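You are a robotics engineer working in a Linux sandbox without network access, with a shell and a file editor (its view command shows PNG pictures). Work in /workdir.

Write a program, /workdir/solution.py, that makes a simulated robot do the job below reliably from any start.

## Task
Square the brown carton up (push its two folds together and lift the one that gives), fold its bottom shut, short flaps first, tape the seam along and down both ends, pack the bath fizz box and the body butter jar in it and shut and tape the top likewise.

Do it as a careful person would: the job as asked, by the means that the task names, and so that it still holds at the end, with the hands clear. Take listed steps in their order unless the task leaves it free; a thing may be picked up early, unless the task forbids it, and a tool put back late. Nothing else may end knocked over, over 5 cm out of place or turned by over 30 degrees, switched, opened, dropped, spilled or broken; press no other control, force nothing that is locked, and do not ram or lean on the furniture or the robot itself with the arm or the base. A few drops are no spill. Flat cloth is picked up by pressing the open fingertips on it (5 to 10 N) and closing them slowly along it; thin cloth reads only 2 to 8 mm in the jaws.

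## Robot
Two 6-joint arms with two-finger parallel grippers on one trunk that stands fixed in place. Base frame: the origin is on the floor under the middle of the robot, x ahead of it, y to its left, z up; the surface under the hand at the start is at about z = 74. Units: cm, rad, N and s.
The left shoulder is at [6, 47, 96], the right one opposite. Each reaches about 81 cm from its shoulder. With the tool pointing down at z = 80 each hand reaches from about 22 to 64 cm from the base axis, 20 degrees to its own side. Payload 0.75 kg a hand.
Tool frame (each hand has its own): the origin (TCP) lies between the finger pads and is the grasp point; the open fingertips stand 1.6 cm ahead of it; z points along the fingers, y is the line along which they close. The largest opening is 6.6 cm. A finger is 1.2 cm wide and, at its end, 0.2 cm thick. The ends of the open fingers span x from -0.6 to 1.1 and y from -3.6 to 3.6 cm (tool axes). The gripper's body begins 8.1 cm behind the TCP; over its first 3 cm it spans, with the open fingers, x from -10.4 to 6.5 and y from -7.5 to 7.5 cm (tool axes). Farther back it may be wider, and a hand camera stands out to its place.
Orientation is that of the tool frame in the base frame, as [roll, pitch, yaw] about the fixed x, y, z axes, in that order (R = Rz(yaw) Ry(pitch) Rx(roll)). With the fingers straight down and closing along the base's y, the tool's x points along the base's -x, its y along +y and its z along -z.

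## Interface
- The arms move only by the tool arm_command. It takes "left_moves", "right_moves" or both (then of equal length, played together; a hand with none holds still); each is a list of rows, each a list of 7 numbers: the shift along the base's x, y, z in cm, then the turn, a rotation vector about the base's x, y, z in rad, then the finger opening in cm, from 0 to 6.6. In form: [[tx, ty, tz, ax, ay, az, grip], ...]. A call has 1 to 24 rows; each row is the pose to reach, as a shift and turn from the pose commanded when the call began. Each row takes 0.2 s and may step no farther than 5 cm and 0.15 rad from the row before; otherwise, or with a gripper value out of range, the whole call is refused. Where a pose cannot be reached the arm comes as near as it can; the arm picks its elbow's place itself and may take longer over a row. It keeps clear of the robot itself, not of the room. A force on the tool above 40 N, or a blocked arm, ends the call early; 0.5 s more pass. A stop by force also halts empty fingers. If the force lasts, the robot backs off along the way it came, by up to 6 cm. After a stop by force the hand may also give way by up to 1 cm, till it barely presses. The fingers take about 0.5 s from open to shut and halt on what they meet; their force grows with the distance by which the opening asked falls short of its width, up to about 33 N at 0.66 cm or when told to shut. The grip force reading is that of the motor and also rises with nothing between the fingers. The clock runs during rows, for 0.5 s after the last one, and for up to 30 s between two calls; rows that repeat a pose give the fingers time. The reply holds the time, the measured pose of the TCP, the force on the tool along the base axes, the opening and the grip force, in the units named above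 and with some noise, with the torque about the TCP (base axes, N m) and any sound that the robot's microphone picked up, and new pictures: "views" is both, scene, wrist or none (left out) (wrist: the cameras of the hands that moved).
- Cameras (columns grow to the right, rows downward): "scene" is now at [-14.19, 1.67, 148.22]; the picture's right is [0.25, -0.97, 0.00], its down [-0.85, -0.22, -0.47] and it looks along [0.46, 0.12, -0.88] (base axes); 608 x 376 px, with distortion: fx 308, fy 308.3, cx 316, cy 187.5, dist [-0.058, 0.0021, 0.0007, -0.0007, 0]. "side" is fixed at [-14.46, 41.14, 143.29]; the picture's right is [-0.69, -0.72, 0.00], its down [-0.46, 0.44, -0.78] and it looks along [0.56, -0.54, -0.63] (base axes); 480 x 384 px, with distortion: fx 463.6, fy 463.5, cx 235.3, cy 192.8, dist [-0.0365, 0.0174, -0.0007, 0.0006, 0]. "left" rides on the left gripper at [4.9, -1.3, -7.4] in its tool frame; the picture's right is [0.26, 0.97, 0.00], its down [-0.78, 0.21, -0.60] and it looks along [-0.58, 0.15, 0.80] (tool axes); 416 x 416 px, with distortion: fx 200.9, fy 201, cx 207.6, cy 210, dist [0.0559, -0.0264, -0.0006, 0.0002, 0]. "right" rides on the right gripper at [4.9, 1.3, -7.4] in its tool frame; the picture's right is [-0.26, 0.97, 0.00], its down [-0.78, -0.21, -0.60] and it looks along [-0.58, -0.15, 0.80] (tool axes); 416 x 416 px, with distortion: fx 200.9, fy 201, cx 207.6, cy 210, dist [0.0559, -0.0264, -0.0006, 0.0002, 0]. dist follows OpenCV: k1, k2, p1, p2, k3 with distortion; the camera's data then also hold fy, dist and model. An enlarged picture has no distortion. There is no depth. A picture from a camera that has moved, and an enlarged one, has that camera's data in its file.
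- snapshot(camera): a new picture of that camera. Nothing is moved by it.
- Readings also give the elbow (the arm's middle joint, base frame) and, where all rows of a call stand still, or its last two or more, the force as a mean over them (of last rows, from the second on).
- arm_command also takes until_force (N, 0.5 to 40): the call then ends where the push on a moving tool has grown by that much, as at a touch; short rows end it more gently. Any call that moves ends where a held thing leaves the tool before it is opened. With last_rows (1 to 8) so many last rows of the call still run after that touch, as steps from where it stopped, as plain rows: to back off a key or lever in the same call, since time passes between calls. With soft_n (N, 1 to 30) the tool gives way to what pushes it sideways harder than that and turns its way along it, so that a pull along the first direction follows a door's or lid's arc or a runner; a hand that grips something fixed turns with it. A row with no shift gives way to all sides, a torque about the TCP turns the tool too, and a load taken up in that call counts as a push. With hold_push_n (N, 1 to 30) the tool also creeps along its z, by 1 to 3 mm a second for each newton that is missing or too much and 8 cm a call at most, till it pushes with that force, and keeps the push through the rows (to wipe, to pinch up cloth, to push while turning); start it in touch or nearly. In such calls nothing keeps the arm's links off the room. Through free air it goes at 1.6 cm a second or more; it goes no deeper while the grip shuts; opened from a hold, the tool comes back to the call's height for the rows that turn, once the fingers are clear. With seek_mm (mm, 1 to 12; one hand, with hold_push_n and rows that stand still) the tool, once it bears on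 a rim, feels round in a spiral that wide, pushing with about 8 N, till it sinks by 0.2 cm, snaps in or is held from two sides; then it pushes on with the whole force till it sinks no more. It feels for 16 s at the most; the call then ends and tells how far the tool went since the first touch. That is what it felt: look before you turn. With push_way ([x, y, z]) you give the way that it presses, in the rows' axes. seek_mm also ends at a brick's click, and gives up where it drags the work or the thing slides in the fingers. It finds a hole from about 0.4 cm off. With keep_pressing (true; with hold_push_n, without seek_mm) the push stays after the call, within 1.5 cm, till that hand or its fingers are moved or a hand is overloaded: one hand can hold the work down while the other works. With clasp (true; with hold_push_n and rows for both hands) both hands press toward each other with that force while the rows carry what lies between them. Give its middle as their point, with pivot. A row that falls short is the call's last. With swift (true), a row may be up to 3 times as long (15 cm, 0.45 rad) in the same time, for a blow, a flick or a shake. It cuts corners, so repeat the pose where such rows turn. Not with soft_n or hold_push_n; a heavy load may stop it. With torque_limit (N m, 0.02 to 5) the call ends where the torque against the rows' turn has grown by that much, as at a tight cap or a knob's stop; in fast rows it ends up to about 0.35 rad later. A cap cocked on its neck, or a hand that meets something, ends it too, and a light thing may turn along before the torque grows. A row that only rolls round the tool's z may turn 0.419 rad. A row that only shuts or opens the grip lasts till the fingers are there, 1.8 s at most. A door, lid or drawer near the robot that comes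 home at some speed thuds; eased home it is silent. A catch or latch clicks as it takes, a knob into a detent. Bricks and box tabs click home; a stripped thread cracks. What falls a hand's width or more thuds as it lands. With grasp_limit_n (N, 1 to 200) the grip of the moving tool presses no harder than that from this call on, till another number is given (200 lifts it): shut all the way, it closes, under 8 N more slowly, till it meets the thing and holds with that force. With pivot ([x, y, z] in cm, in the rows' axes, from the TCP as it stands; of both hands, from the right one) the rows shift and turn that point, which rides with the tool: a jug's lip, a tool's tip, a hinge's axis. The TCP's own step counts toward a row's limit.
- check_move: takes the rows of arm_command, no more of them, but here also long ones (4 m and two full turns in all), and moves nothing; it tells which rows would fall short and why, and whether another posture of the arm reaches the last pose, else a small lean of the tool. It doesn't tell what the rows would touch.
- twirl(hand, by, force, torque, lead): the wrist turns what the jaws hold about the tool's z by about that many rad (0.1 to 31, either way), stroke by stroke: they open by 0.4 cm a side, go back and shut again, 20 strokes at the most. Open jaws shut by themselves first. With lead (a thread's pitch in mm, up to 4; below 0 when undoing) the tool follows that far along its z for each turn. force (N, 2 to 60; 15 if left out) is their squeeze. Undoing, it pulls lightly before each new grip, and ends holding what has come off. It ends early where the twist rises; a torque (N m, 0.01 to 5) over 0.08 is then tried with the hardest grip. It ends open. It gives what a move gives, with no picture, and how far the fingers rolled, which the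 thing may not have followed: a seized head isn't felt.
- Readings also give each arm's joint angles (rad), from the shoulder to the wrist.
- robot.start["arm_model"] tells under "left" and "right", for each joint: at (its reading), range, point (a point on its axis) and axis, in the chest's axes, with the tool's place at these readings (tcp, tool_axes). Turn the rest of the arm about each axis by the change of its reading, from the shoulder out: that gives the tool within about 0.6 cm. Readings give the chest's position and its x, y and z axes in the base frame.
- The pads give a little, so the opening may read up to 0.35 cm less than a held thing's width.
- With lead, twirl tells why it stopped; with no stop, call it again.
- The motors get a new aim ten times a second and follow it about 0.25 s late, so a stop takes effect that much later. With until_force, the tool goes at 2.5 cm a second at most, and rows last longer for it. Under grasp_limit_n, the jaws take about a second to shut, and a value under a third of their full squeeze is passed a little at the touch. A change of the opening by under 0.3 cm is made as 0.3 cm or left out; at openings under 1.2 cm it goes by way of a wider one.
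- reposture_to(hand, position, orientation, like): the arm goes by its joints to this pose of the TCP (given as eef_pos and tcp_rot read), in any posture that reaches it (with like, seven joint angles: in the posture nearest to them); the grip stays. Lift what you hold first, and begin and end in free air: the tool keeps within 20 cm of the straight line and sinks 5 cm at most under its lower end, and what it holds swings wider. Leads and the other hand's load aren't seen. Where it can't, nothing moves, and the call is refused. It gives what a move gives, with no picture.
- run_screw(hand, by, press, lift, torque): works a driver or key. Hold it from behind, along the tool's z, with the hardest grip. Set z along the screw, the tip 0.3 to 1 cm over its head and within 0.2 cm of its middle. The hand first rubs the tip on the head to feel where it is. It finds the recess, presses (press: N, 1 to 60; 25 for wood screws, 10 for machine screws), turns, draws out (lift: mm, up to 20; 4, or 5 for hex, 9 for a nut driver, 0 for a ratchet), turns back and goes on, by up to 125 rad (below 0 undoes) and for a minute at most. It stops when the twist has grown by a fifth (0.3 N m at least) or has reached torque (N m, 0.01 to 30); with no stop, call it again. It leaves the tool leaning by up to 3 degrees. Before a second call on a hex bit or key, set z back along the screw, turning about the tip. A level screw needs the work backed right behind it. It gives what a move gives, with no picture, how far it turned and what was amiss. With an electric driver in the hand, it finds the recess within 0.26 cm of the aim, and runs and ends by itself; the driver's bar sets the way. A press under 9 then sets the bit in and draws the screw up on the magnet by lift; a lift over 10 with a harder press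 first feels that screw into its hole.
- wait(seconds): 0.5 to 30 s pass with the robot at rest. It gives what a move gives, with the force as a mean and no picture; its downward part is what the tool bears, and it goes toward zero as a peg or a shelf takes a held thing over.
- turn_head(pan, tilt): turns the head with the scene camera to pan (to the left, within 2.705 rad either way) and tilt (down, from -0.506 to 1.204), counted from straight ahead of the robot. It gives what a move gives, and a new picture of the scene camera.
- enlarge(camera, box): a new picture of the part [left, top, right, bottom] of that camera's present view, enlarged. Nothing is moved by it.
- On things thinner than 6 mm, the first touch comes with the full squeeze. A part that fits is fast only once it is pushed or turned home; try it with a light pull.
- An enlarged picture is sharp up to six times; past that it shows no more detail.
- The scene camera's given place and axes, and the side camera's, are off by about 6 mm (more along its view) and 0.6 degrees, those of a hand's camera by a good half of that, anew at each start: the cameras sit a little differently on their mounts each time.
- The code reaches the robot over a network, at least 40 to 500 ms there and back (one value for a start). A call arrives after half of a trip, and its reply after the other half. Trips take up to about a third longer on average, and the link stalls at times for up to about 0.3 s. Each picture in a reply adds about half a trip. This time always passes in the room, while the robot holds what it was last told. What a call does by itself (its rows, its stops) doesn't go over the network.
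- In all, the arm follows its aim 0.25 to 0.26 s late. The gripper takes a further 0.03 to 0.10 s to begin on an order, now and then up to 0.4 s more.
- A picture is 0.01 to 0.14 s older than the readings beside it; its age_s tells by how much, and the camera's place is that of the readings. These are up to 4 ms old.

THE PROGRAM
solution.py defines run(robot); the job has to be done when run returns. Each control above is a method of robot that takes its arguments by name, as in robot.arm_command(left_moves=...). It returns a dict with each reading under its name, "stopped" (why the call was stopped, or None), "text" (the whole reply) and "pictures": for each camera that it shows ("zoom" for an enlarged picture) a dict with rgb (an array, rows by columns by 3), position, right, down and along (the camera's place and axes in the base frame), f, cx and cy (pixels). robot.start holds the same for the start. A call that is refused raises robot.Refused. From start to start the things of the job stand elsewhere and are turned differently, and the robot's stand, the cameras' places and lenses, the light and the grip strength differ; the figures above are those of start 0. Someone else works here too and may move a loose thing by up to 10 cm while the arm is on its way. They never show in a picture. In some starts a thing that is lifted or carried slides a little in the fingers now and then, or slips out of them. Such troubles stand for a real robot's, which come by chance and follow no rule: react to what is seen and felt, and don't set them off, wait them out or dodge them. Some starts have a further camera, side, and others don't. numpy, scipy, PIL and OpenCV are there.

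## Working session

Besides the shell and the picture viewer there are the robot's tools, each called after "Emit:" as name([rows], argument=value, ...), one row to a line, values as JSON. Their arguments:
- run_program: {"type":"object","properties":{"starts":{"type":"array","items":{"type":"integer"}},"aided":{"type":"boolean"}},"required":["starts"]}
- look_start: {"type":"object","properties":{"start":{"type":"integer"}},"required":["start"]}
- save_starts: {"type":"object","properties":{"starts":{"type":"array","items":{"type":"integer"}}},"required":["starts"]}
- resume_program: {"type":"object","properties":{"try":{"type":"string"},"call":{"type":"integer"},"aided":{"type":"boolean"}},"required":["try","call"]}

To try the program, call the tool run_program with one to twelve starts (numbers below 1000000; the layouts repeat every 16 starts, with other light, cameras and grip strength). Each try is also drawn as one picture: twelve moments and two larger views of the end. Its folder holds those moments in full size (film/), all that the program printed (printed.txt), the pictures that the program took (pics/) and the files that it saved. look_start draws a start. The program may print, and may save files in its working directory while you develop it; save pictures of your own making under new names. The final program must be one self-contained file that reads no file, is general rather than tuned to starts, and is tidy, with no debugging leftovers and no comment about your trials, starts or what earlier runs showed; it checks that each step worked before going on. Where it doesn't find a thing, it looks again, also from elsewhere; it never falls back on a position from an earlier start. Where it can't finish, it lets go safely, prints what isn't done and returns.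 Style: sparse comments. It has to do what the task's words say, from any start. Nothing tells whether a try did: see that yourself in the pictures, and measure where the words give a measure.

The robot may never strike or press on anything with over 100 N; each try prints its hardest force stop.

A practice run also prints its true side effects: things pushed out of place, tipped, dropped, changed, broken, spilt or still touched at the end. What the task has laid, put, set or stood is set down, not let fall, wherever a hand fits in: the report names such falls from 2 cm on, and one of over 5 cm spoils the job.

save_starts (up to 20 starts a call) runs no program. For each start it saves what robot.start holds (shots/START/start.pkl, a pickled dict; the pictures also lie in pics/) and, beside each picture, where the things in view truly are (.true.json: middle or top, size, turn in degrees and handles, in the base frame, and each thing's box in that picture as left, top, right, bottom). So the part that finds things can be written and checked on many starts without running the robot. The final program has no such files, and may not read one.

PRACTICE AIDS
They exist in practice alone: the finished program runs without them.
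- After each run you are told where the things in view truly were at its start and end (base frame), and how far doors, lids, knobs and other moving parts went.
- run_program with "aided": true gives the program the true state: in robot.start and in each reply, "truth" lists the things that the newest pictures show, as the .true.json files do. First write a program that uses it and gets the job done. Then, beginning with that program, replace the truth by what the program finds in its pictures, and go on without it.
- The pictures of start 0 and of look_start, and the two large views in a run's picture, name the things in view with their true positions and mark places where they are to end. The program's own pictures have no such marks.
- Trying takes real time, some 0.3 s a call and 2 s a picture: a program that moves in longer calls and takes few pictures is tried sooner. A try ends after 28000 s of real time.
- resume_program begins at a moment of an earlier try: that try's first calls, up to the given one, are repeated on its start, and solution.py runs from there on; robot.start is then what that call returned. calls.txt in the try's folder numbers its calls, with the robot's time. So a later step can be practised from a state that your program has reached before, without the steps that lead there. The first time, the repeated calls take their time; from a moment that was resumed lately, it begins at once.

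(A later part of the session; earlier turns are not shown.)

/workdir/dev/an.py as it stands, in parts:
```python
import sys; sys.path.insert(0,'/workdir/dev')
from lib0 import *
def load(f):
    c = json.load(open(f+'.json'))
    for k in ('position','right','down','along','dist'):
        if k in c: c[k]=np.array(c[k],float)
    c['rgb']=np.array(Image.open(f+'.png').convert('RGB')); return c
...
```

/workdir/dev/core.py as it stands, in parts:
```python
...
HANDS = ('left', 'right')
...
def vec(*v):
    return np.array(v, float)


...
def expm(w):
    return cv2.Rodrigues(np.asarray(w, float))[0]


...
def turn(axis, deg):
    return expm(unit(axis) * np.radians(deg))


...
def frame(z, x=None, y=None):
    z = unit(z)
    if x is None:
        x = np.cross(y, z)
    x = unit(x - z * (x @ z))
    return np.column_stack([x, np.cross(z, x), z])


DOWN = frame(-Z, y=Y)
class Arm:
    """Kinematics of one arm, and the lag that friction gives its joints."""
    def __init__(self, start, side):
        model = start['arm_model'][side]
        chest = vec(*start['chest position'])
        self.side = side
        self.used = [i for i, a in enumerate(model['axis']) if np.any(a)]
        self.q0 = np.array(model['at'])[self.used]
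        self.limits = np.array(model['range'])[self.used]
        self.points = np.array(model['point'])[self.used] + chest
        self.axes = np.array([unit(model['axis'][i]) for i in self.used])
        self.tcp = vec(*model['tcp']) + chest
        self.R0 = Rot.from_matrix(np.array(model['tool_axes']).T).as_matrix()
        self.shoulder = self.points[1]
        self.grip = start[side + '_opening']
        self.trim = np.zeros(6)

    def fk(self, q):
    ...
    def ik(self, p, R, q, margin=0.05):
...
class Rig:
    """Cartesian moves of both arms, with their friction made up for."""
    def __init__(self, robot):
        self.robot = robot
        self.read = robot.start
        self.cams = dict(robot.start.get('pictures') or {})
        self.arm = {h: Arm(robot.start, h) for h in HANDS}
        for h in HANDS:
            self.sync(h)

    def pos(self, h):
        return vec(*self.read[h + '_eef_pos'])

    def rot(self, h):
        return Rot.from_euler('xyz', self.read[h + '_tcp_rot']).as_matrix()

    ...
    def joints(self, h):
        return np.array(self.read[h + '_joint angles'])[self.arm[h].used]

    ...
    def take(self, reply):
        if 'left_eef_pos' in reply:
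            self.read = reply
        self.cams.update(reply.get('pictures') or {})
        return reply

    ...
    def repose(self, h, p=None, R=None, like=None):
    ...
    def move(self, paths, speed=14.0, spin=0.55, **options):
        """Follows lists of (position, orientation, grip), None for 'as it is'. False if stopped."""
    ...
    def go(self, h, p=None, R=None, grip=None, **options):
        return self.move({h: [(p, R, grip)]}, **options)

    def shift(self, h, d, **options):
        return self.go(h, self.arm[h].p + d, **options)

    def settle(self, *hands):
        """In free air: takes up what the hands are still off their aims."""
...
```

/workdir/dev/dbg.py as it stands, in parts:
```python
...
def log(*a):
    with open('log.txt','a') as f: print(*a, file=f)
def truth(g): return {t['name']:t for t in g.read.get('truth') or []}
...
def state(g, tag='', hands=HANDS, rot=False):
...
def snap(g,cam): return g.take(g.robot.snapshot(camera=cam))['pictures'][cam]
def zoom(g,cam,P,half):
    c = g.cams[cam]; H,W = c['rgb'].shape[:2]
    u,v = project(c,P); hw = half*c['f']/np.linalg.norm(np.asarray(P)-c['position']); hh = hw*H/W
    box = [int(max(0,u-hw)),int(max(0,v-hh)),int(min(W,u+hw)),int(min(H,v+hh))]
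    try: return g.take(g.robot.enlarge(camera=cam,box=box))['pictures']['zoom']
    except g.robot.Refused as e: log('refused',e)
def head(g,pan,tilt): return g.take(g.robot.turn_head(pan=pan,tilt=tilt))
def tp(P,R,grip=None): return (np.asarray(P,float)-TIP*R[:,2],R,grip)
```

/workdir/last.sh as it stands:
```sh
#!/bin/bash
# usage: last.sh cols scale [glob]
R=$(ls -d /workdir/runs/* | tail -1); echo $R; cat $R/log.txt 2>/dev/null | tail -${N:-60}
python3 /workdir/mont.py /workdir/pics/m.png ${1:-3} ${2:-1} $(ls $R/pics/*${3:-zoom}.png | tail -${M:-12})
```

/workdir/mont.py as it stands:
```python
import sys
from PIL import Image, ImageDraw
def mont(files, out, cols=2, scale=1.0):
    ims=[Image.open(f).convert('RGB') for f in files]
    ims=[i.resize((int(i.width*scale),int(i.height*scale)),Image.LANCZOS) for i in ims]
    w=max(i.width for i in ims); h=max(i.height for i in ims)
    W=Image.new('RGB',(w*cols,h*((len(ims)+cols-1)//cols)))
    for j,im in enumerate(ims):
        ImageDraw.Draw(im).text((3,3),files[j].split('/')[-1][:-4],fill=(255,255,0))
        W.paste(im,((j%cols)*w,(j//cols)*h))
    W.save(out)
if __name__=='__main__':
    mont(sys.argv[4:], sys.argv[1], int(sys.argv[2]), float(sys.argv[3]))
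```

View /workdir/pics/m.png

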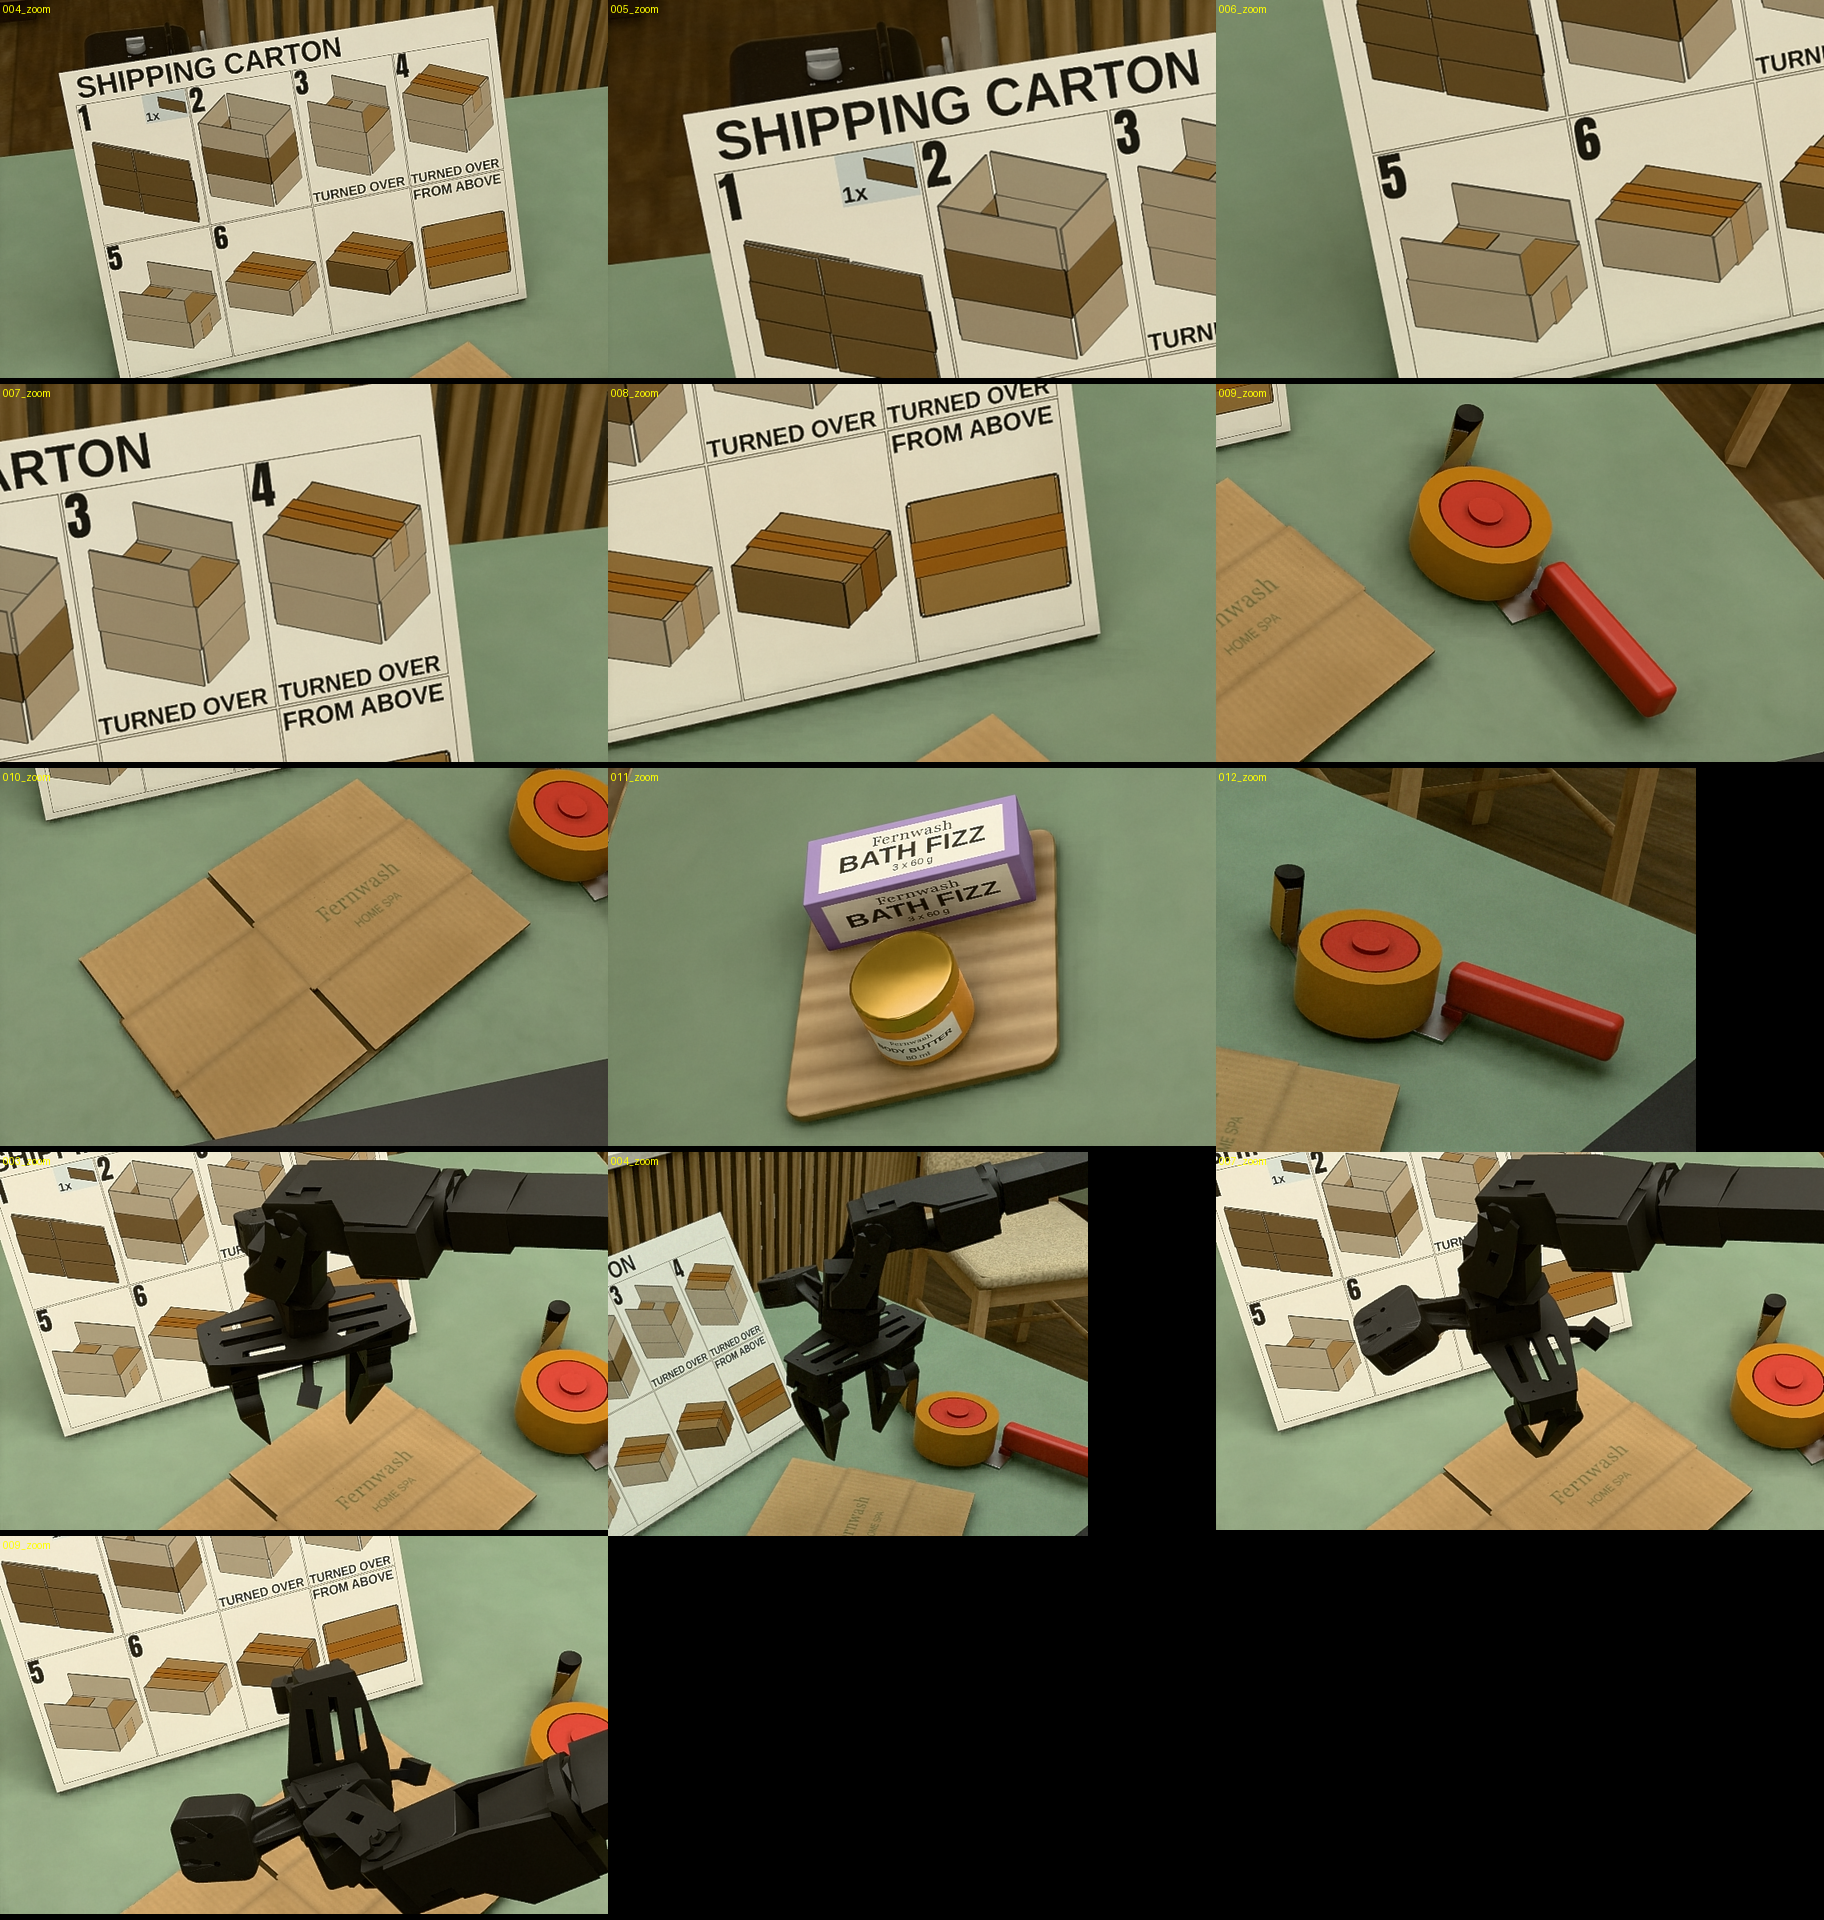

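```bash
cd /workdir && cat > dev/lay.py <<'EOF'
import json,glob,numpy as np,cv2
L={}
for s in range(16):
    T={}
    for f in sorted(glob.glob(f'shots/{s}/pics/*.true.json')):
        d=json.load(open(f))
        for t in (d if isinstance(d,list) else d['things']): T[t['name']]=t
    L[s]=T
if __name__=='__main__':
    im=np.full((4*330,4*480,3),255,np.uint8)
    for s,T in L.items():
        o=np.array([s%4*480+240,s//4*330+345]); P=lambda p:(o+np.array([-p[1],-p[0]])*3.6).astype(int)
        line=f'{s:2d} '
        for n,col in (('brown carton',(50,120,200)),('order board',(0,80,120)),('bath fizz box',(200,0,200)),('body butter jar',(0,180,220)),('red tape gun',(0,0,255)),('carton leaflet',(80,80,80))):
            t=T.get(n)
            if not t: line+=f'{n[-6:]} none | '; continue
            c=np.array(t['centre'][:2]); a=np.radians(t['yaw']); u=np.array([np.cos(a),np.sin(a)]); v=np.array([-u[1],u[0]]); sz=np.array(t['size'][:2])
            line+=f"{n[-6:]} {c[0]:.0f},{c[1]:.0f} {t['yaw']:.0f} | "
            if n=='brown carton': c=c+7.5*u; sz=np.array([36,23.8])
            cv2.polylines(im,[np.array([P(c+i*u*sz[0]/2+j*v*sz[1]/2) for i,j in((1,1),(1,-1),(-1,-1),(-1,1))])],True,col,1)
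        cv2.line(im,P((17,60)),P((17,-60)),(0,0,0)); cv2.putText(im,str(s),P((80,60)),0,0.7,(0,0,0),1)
        for y in(47,-47): cv2.circle(im,P((6,y)),4,(0,0,0),-1)
        cv2.drawMarker(im,P((38,-15)),(0,150,0))
        print(line)
    print(L[0]['red tape gun'],L[0]['carton leaflet'])
    cv2.imwrite('pics/lay.png',im)
EOF
python3 dev/lay.py
```

```text
 0 carton 34,-11 -63 |  board 41,22 -88 | zz box 46,22 -85 | er jar 37,22 -88 | pe gun 41,-48 10 | eaflet 69,-14 -85 | 
 1 carton 37,4 2 |  board 42,30 -105 | zz box 47,29 -102 | er jar 38,32 -105 | pe gun none | eaflet none | 
 2 carton 34,-7 -97 |  board 41,19 -87 | zz box 46,19 -84 | er jar 36,19 -87 | pe gun 41,-48 10 | eaflet 72,-5 -105 | 
 3 carton 36,-13 -90 |  board 40,18 -90 | zz box 45,18 -87 | er jar 36,18 -90 | pe gun 41,-48 10 | eaflet none | 
 4 carton 31,-13 -90 |  board 35,18 -90 | zz box 40,18 -87 | er jar 31,18 -90 | pe gun none | eaflet none | 
 5 carton none |  board 40,26 -87 | zz box 45,26 -84 | er jar 36,26 -87 | pe gun none | eaflet 71,-1 -108 | 
 6 carton 36,-13 -96 |  board 35,16 -171 | zz box 36,11 -168 | er jar 34,20 -171 | pe gun none | eaflet 70,-20 -110 | 
 7 carton 36,8 -105 |  board 41,32 -86 | zz box 46,32 -83 | er jar 37,31 -86 | pe gun 41,-38 10 | eaflet 70,1 -85 | 
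 8 carton 38,-8 17 |  board 40,21 -95 | zz box 45,21 -92 | er jar 36,22 -95 | pe gun 41,-48 10 | eaflet none | 
 9 carton 40,-10 -92 |  board 42,15 -97 | zz box 47,14 -94 | er jar 38,16 -97 | pe gun none | eaflet 70,-12 -100 | 
10 carton 40,-1 -105 |  board 48,31 75 | zz box 43,32 78 | er jar 52,30 75 | pe gun none | eaflet none | 
11 carton 41,-9 -82 |  board 40,21 -90 | zz box 44,21 -87 | er jar 35,21 -90 | pe gun none | eaflet none | 
12 carton 35,-2 -87 |  board 42,24 -89 | zz box 46,25 -86 | er jar 37,24 -89 | pe gun none | eaflet none | 
13 carton 33,-10 -60 |  board 42,30 -14 | zz box 43,35 -11 | er jar 41,26 -14 | pe gun 41,-45 10 | eaflet none | 
14 carton 34,-15 -90 |  board 44,14 91 | zz box 39,14 94 | er jar 48,14 91 | pe gun none | eaflet none | 
15 carton 41,-13 -90 |  board 42,27 -122 | zz box 46,25 -119 | er jar 39,29 -122 | pe gun none | eaflet none | 
{'name': 'red tape gun', 'centre': [41.0, -48.0, 76.9], 'size': [30.7, 12.5, 5.8], 'yaw': 10.0, 'tilt': 0, 'foot_top_z': [74.0, 79.8], 'handles': [[32.1, -51.3, 76.9]], 'box': [296, 112, 400, 170]} {'name': 'carton leaflet', 'centre': [69.3, -14.0, 87.3], 'size': [42.0, 19.3, 26.5], 'yaw': -85.0, 'tilt': 0, 'foot_top_z': [74.0, 100.5], 'box': [62, 35, 249, 220]}
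```

View /workdir/pics/lay.png

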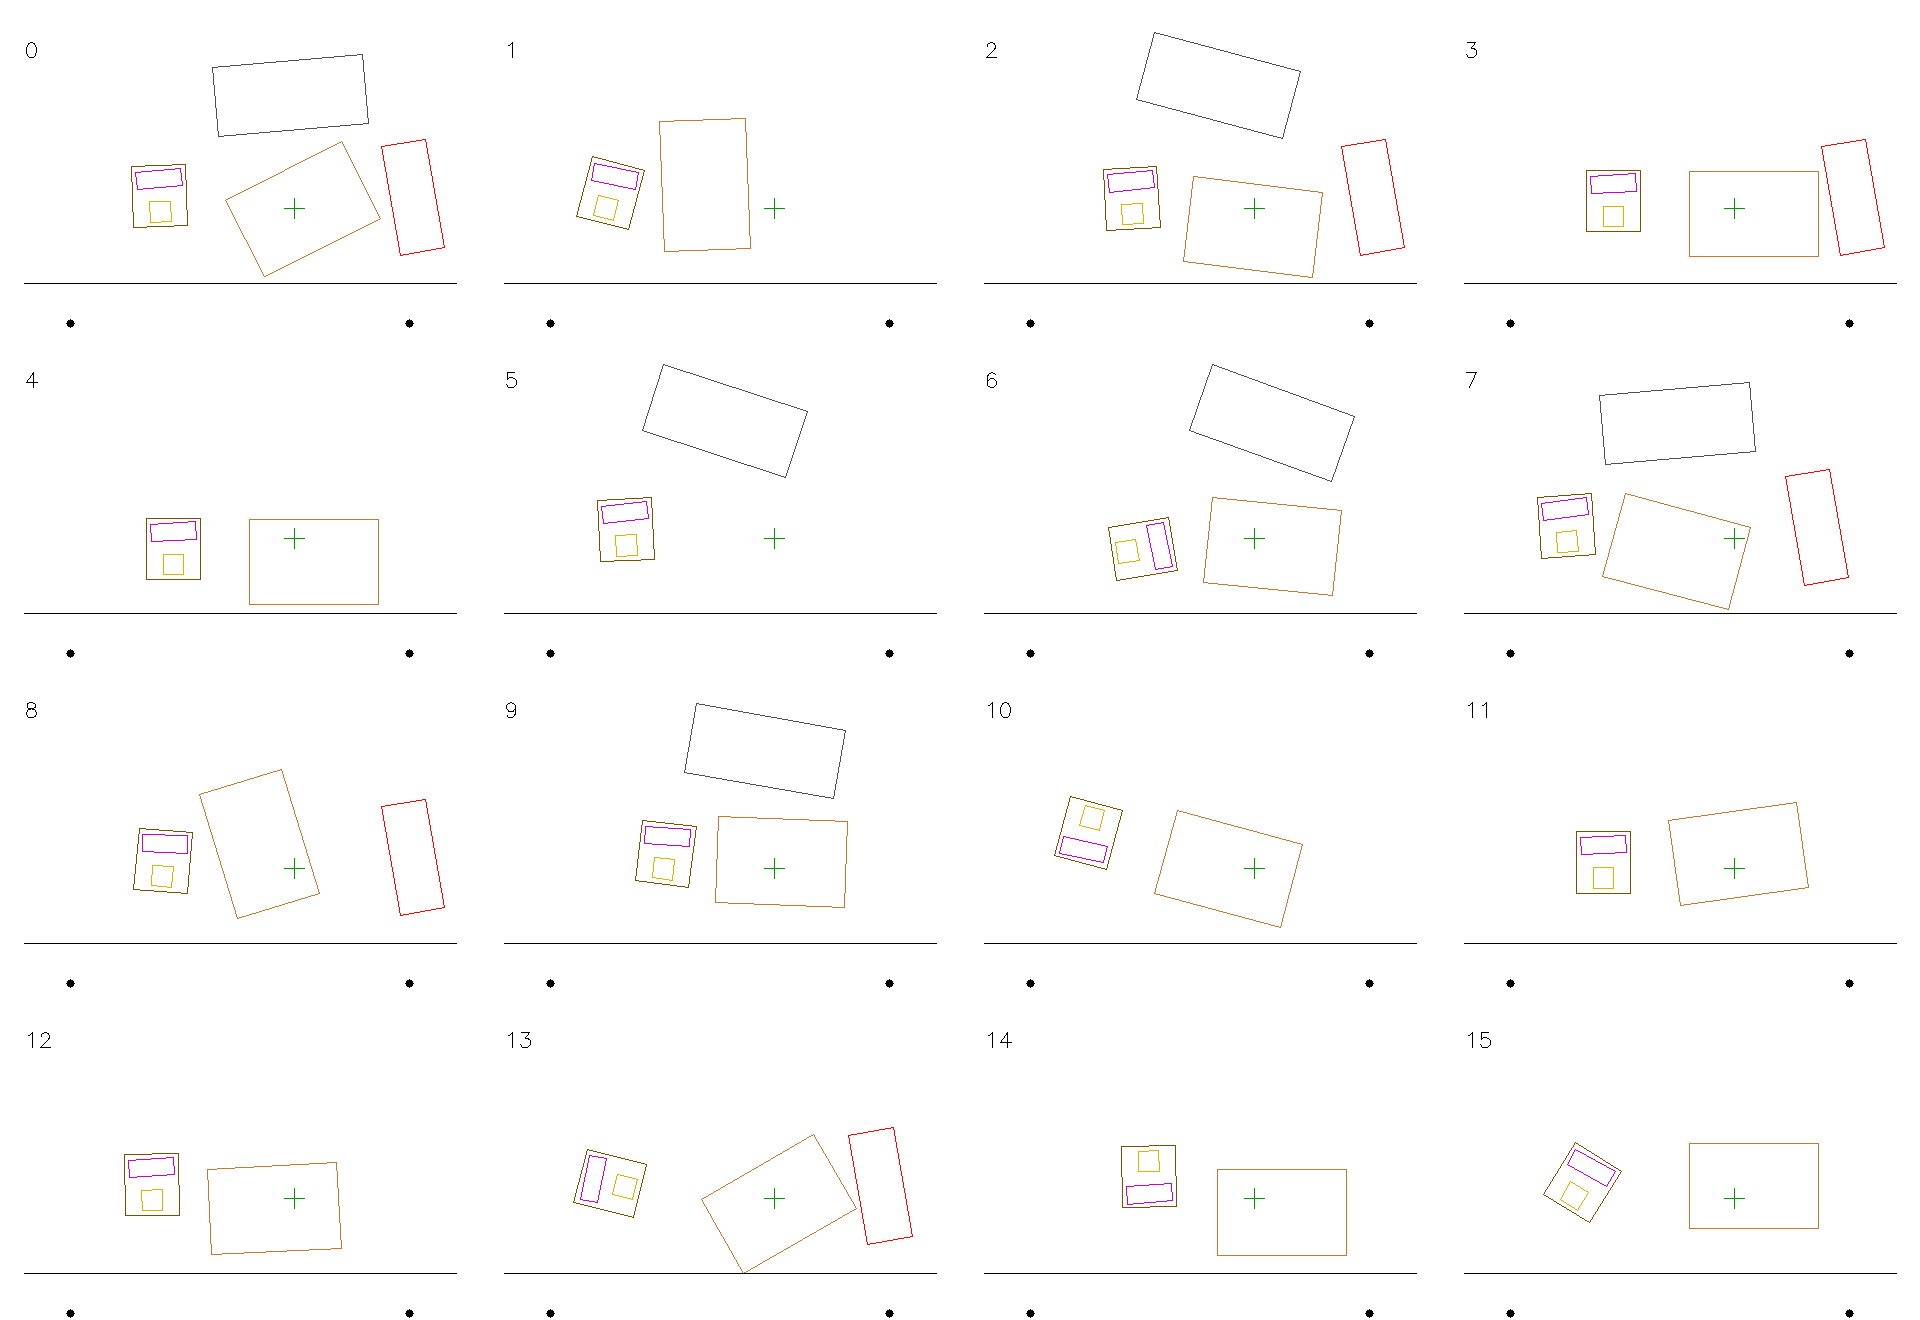

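```bash
cd /workdir && cat >> dev/dbg.py <<'EOF'
import re, time
def which():
    m = re.search(r'start(\d+)', os.getcwd())
    return int(m.group(1)) if m else -1
def tl(g,*names):
    T=truth(g)
    for n in T:
        if any(k in n for k in names): log('   ',{k:v for k,v in T[n].items() if k not in('box','size','moves','shut_open')})
EOF
cat > dev/e6.py <<'EOF'
def run(robot):
    g = Rig(robot); s = which()
    for h in HANDS: g.repose(h)
    head(g,-0.3,0.85)
    t = truth(g)['red tape gun']; G = turn(Z,t['yaw']); o = vec(*t['handles'][0])
    c = vec(*truth(g)['brown carton']['centre'])
    gx = 4.3
    R = G@DOWN; p = o+G@vec(gx,0,-0.2)
    g.move({'right':[(p+12*Z,R,5),(p+5*Z,R,5)]}); g.settle('right'); snap(g,'right')
    g.go('right',p,speed=6); state(g,'at',['right'],True)
    g.go('right',grip=0); g.take(robot.wait(seconds=0.6)); state(g,'shut',['right'],True); log(g.read['right_gripper_force']); tl(g,'gun')
    g.shift('right',18*Z,speed=8); snap(g,'right'); zoom(g,'scene',p+18*Z+8*X,25); state(g,'up',['right'],True); tl(g,'gun')
    roller = vec(-(23.5-gx),-3.4,-0.2)
    def pose(P,lean,grip=0):
        R = turn(Y,90-lean)@turn(X,90)@DOWN
        return (vec(*P)-R@roller,R,grip)
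    head(g,-0.1,0.75)
    y0=-17
    g.move({'right':[pose((52,-28,95),80),pose((46,y0,84),45)]}); g.settle('right')
    snap(g,'right'); zoom(g,'side',(40,y0,88),22); zoom(g,'scene',(40,y0,88),25); state(g,'upright',['right'],True); tl(g,'gun')
    L = turn(X,-25)@frame(-Z,y=X)
    g.move({'left':[tp((35,2,84),L,4),tp((35,2,76),L,4)]}); g.move({'left':[tp((35,2,74.3),L,4)]},speed=3); state(g,'hold',['left'])
    for z in (78,77,76.5,76,75.5,75):
        g.move({'right':[pose((46,y0,z),45)]},speed=4); state(g,f'down {z}',['right'],True); log('   ',g.read['right_ft_torque'],g.read.get('sound'))
    zoom(g,'side',(44,y0,77),8); zoom(g,'scene',(44,y0,77),10); tl(g,'gun','tape')
    for x in (43,38,33):
        g.move({'right':[pose((x,y0,75),45)]},speed=4); state(g,f'pull {x}',['right'],True); log('   ',g.read['right_ft_torque'],g.read.get('sound'))
        zoom(g,'side',(40,y0,77),12)
    zoom(g,'scene',(40,y0,77),14); tl(g,'tape'); log(g.read['text'])
    for lean in (10,-20,-35,-45,-55):
        g.move({'right':[pose((33,y0,75),lean)]},speed=8); state(g,f'lean {lean}',['right'],True); log('   ',g.read['right_ft_torque'],g.read.get('sound'))
        if lean<-30: zoom(g,'side',(35,y0,77),8)
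    g.move({'right':[pose((31,y0,80),-55)]},speed=4); state(g,'lift',['right'],True); zoom(g,'side',(38,y0,78),14); zoom(g,'scene',(40,y0,77),20); tl(g,'tape')
EOF
cat dev/core.py dev/dbg.py dev/e6.py > solution.py
```

```text
(no output)
```

Emit:
run_program(starts=[12], aided=true)

```text
start 12: the program crashed; ended at 4 s after 3 calls; force stops 0; side effects: none; picture: runs/011_start12/film.png
truly, at the start (base frame, cm): brown carton middle [34.7, -2.0, 74.2], turned -87.0 degrees; bath fizz box middle [46.5, 24.6, 77.4], turned -86.0 degrees; brown carton inside top [31.0, -2.2, 81.8], turned -87.0 degrees; body butter jar middle [37.4, 24.4, 77.6], turned -89.0 degrees; order board middle [41.7, 24.5, 74.4], turned -89.0 degrees; brown carton left bottom flap middle [26.9, 0.6, 74.8], turned to 0.0 degrees (shut 90.0, open 0.0); brown carton front bottom flap middle [26.6, -2.4, 74.2], turned to 0.0 degrees (shut 90.0, open 0.0); brown carton left wall middle [34.6, 1.0, 74.8], turned to 2.0 degrees (shut 90.0, open 0.0); brown carton back bottom flap middle [27.4, -17.4, 75.1], turned to 0.0 degrees (shut 90.0, open 0.0); brown carton back wall middle [35.6, -16.9, 75.1], turned to 178.0 degrees (shut 90.0, open 0.0); brown carton left top flap middle [42.3, 1.5, 74.8], turned to 0.0 degrees (shut 90.0, open 0.0); brown carton front top flap middle [42.9, -1.5, 74.2], turned to 0.0 degrees (shut 90.0, open 0.0); brown carton back top flap middle [43.7, -16.5, 75.1], turned to 0.0 degrees (shut 90.0, open 0.0)
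truly, at the end (base frame, cm): brown carton middle [34.7, -2.0, 74.2], turned -87.0 degrees; bath fizz box middle [46.5, 24.6, 77.4], turned -86.0 degrees; brown carton inside top [31.0, -2.2, 81.8], turned -87.0 degrees; body butter jar middle [37.4, 24.4, 77.6], turned -89.0 degrees; order board middle [41.7, 24.5, 74.4], turned -89.0 degrees; brown carton left bottom flap middle [26.9, 0.6, 74.8], turned to 0.0 degrees (shut 90.0, open 0.0); brown carton front bottom flap middle [26.6, -2.4, 74.2], turned to 0.0 degrees (shut 90.0, open 0.0); brown carton left wall middle [34.6, 1.0, 74.8], turned to 2.0 degrees (shut 90.0, open 0.0); brown carton back bottom flap middle [27.4, -17.4, 75.1], turned to 0.0 degrees (shut 90.0, open 0.0); brown carton back wall middle [35.6, -16.9, 75.1], turned to 178.0 degrees (shut 90.0, open 0.0); brown carton left top flap middle [42.3, 1.5, 74.8], turned to 0.0 degrees (shut 90.0, open 0.0); brown carton front top flap middle [42.9, -1.5, 74.2], turned to 0.0 degrees (shut 90.0, open 0.0); brown carton back top flap middle [43.7, -16.5, 75.1], turned to 0.0 degrees (shut 90.0, open 0.0)
truly, parts that move: brown carton left bottom flap turns from 90 (shut) to 0 (open) degrees: 0 at the start, 0 to 0 on the way, 0 at the end; brown carton front bottom flap turns from 90 (shut) to 0 (open) degrees: 0 at the start, 0 to 0 on the way, 0 at the end; brown carton left wall turns from 90 (shut) to 0 (open) degrees: 2 at the start, 2 to 2 on the way, 2 at the end; brown carton back bottom flap turns from 90 (shut) to 0 (open) degrees: 0 at the start, 0 to 0 on the way, 0 at the end; brown carton back wall turns from 90 (shut) to 0 (open) degrees: 178 at the start, 178 to 178 on the way, 178 at the end; brown carton left top flap turns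 from 90 (shut) to 0 (open) degrees: 0 at the start, 0 to 0 on the way, 0 at the end; brown carton front top flap turns from 90 (shut) to 0 (open) degrees: 0 at the start, 0 to 0 on the way, 0 at the end; brown carton back top flap turns from 90 (shut) to 0 (open) degrees: 0 at the start, 0 to 0 on the way, 0 at the end
Traceback (most recent call last):
  File "solution.py", line 278, in run
    t = truth(g)['red tape gun']; G = turn(Z,t['yaw']); o = vec(*t['handles'][0])
        ~~~~~~~~^^^^^^^^^^^^^^^^
KeyError: 'red tape gun'
```

```bash
cd /workdir && M=16 N=90 ./last.sh 4 0.9 | cut -c1-260
```

```text
/workdir/runs/011_start12ls: cannot access '/workdir/runs/011_start12/pics/*zoom.png': No such file or directory
Traceback (most recent call last):
  File "/workdir/mont.py", line 13, in <module>
    mont(sys.argv[4:], sys.argv[1], int(sys.argv[2]), float(sys.argv[3]))
    ~~~~^^^^^^^^^^^^^^^^^^^^^^^^^^^^^^^^^^^^^^^^^^^^^^^^^^^^^^^^^^^^^^^^^
  File "/workdir/mont.py", line 6, in mont
    w=max(i.width for i in ims); h=max(i.height for i in ims)
ValueError: max() iterable argument is empty
```

View /workdir/pics/m.png

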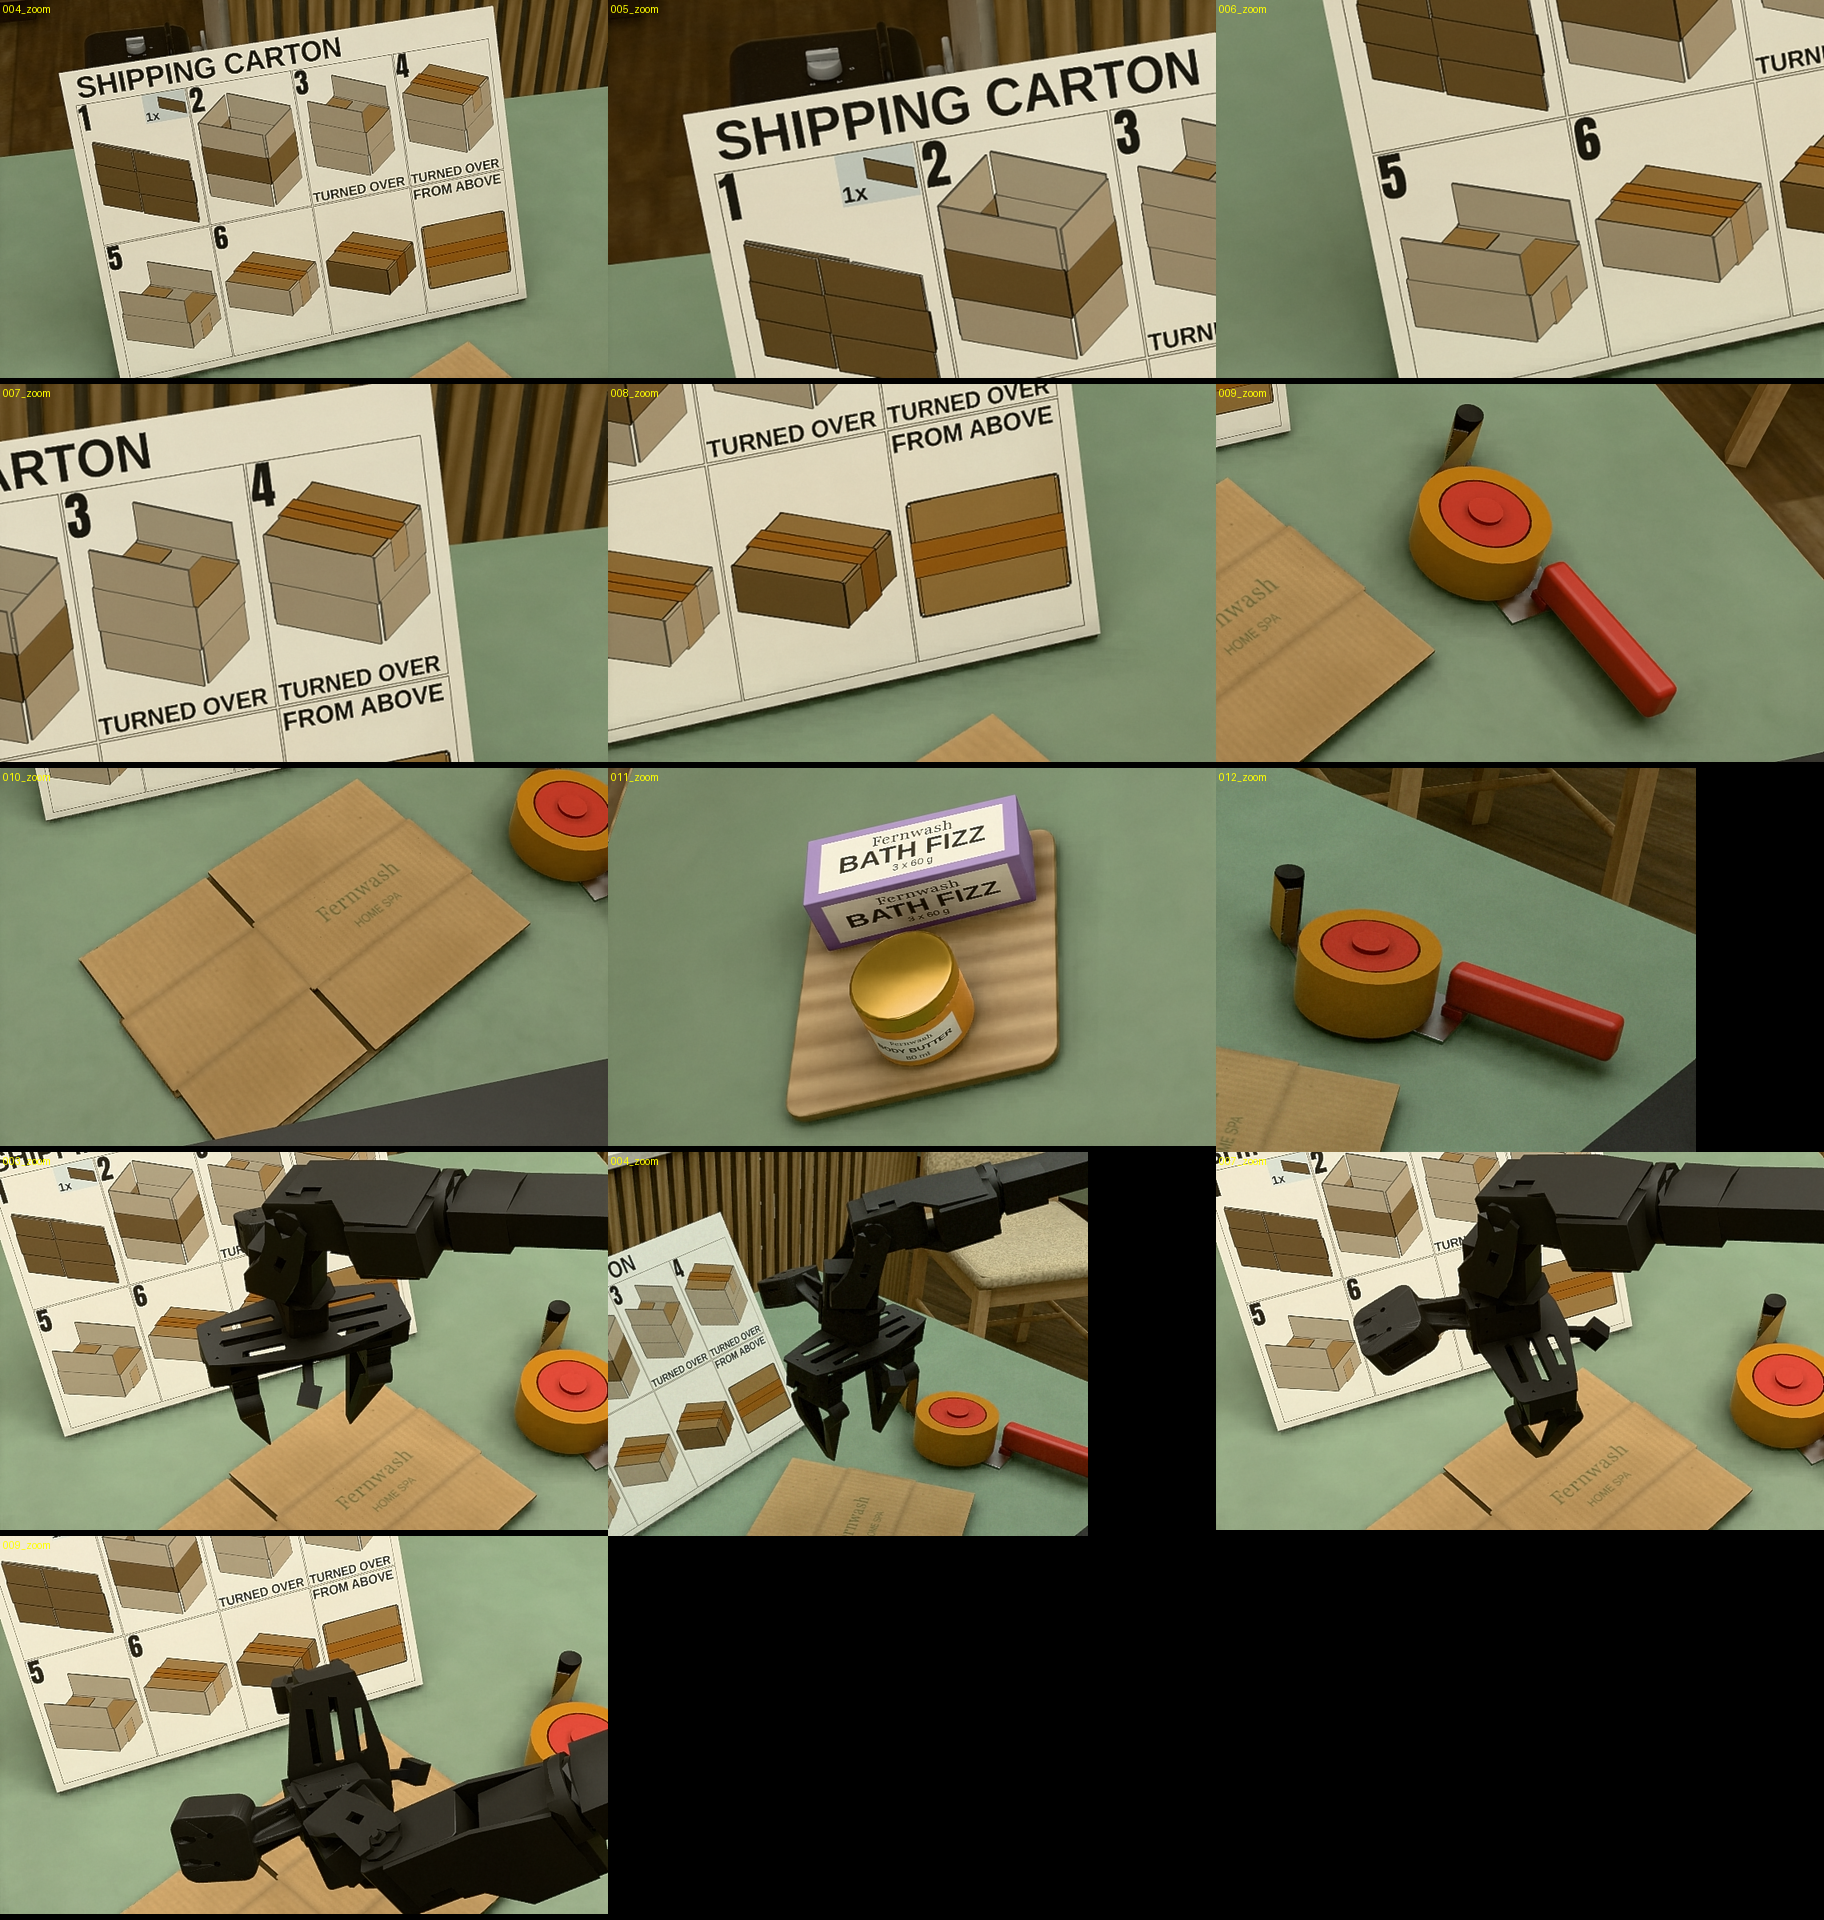

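```bash
cd /workdir && cat > dev/mock.py <<'EOF'
"""Dry run: python3 dev/mock.py START  (ideal arms, static truth)."""
import sys,os,pickle,json,copy,runpy,numpy as np
sys.path.insert(0,'/workdir/dev'); os.chdir('/workdir')
from core import *
from lay import L
class Mock:
    class Refused(Exception): pass
    def __init__(s,n):
        s.start=pickle.load(open(f'/workdir/shots/{n%16}/start.pkl','rb'))
        T=dict(L[n%16]); T.setdefault('red tape gun',{'name':'red tape gun','centre':[41,-43,76.9],'yaw':10,'tilt':0,'handles':[[32.1,-46.3,76.9]]})
        s.start['truth']=list(T.values()); s.r={k:v for k,v in s.start.items() if k not in('pictures','arm_model')}; s.r['stopped']=None; s.r['text']=''
        s.arm={h:Arm(s.start,h) for h in HANDS}; s.q={h:np.array(s.start[h+'_joint angles'])[s.arm[h].used] for h in HANDS}
        s.cmd={h:s.arm[h].fk(s.q[h])[:2] for h in HANDS}; s.trace=[]; s.calls=0
    def put(s,h,p,R,like=None):
        a=s.arm[h]; q,miss=a.ik(p,R,s.q[h] if like is None else like,0)
        if miss>0.3: print('MOCK miss',h,p,miss)
        if like is None and np.abs(q-s.q[h]).max()>0.45: print('MOCK jump',h,np.round(p),np.round(q,2),np.round(s.q[h],2))
        s.q[h]=q; s.r[h+'_eef_pos']=list(p); s.r[h+'_tcp_rot']=list(Rot.from_matrix(R).as_euler('xyz')); s.r[h+'_joint angles']=list(np.insert(q,2,0))
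    def reply(s,dt=0.5,pics=()):
        s.r['clock']+=dt; s.calls+=1; r=dict(s.r); r['pictures']={k:s.start['pictures'].get(k,s.start['pictures']['scene']) for k in pics}; return r
    def arm_command(s,left_moves=None,right_moves=None,**o):
        M={h:m for h,m in(('left',left_moves),('right',right_moves)) if m}; n=len(next(iter(M.values())))
        for i in range(n):
            for h,m in M.items():
                p,R=s.cmd[h]; s.put(h,p+m[i][:3],expm(m[i][3:6])@R); s.r[h+'_opening']=m[i][6]
            s.trace.append((s.calls,dict(s.q),{h:s.r[h+'_opening'] for h in HANDS}))
        for h,m in M.items(): p,R=s.cmd[h]; s.cmd[h]=(p+m[-1][:3],expm(m[-1][3:6])@R)
        return s.reply(0.2*n+0.7)
    def reposture_to(s,hand,position,orientation,like=None):
        R=Rot.from_euler('xyz',orientation).as_matrix(); s.put(hand,np.array(position),R,np.delete(like,2)); s.cmd[hand]=(np.array(position),R); return s.reply(2)
    def snapshot(s,camera): return s.reply(.2,[camera])
    def enlarge(s,camera,box): return s.reply(.2,['zoom'])
    def turn_head(s,pan,tilt): return s.reply(1,['scene'])
    def wait(s,seconds): return s.reply(seconds)
if __name__=='__main__':
    n=int(sys.argv[1]); m=Mock(n); d=f'/tmp/mock_start{n}'; os.makedirs(d,exist_ok=True); os.chdir(d); os.system('rm -f log.txt truth.jsonl')
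    try: runpy.run_path('/workdir/solution.py')['run'](m)
    finally:
        print('calls',m.calls,'clock',round(m.r['clock']))
        for h in HANDS:
            Q=np.array([t[1][h] for t in m.trace]); print(h,'qmin',Q.min(0).round(2),'qmax',Q.max(0).round(2))
        pickle.dump(m.trace,open('trace.pkl','wb'))
EOF
sed -i "s|    head(g,-0.3,0.85)|    g.go('right',vec(30,-28,106)); head(g,-0.5,0.85)|; s|t = truth(g)\['red tape gun'\];|t = truth(g).get('red tape gun',{'yaw':10,'handles':[[32.1,-46.3,76.9]]});|" dev/e6.py
cat dev/core.py dev/dbg.py dev/e6.py > solution.py; python3 dev/mock.py 12
```

```text
calls 47 clock 57
left qmin [ 0.43  0.14  1.56  0.    0.52 -1.12] qmax [0.89 0.73 1.73 0.56 1.43 0.43]
right qmin [-0.13 -0.24  1.2  -0.01  0.53 -0.76] qmax [1.03 0.99 2.7  2.14 1.67 1.59]
```

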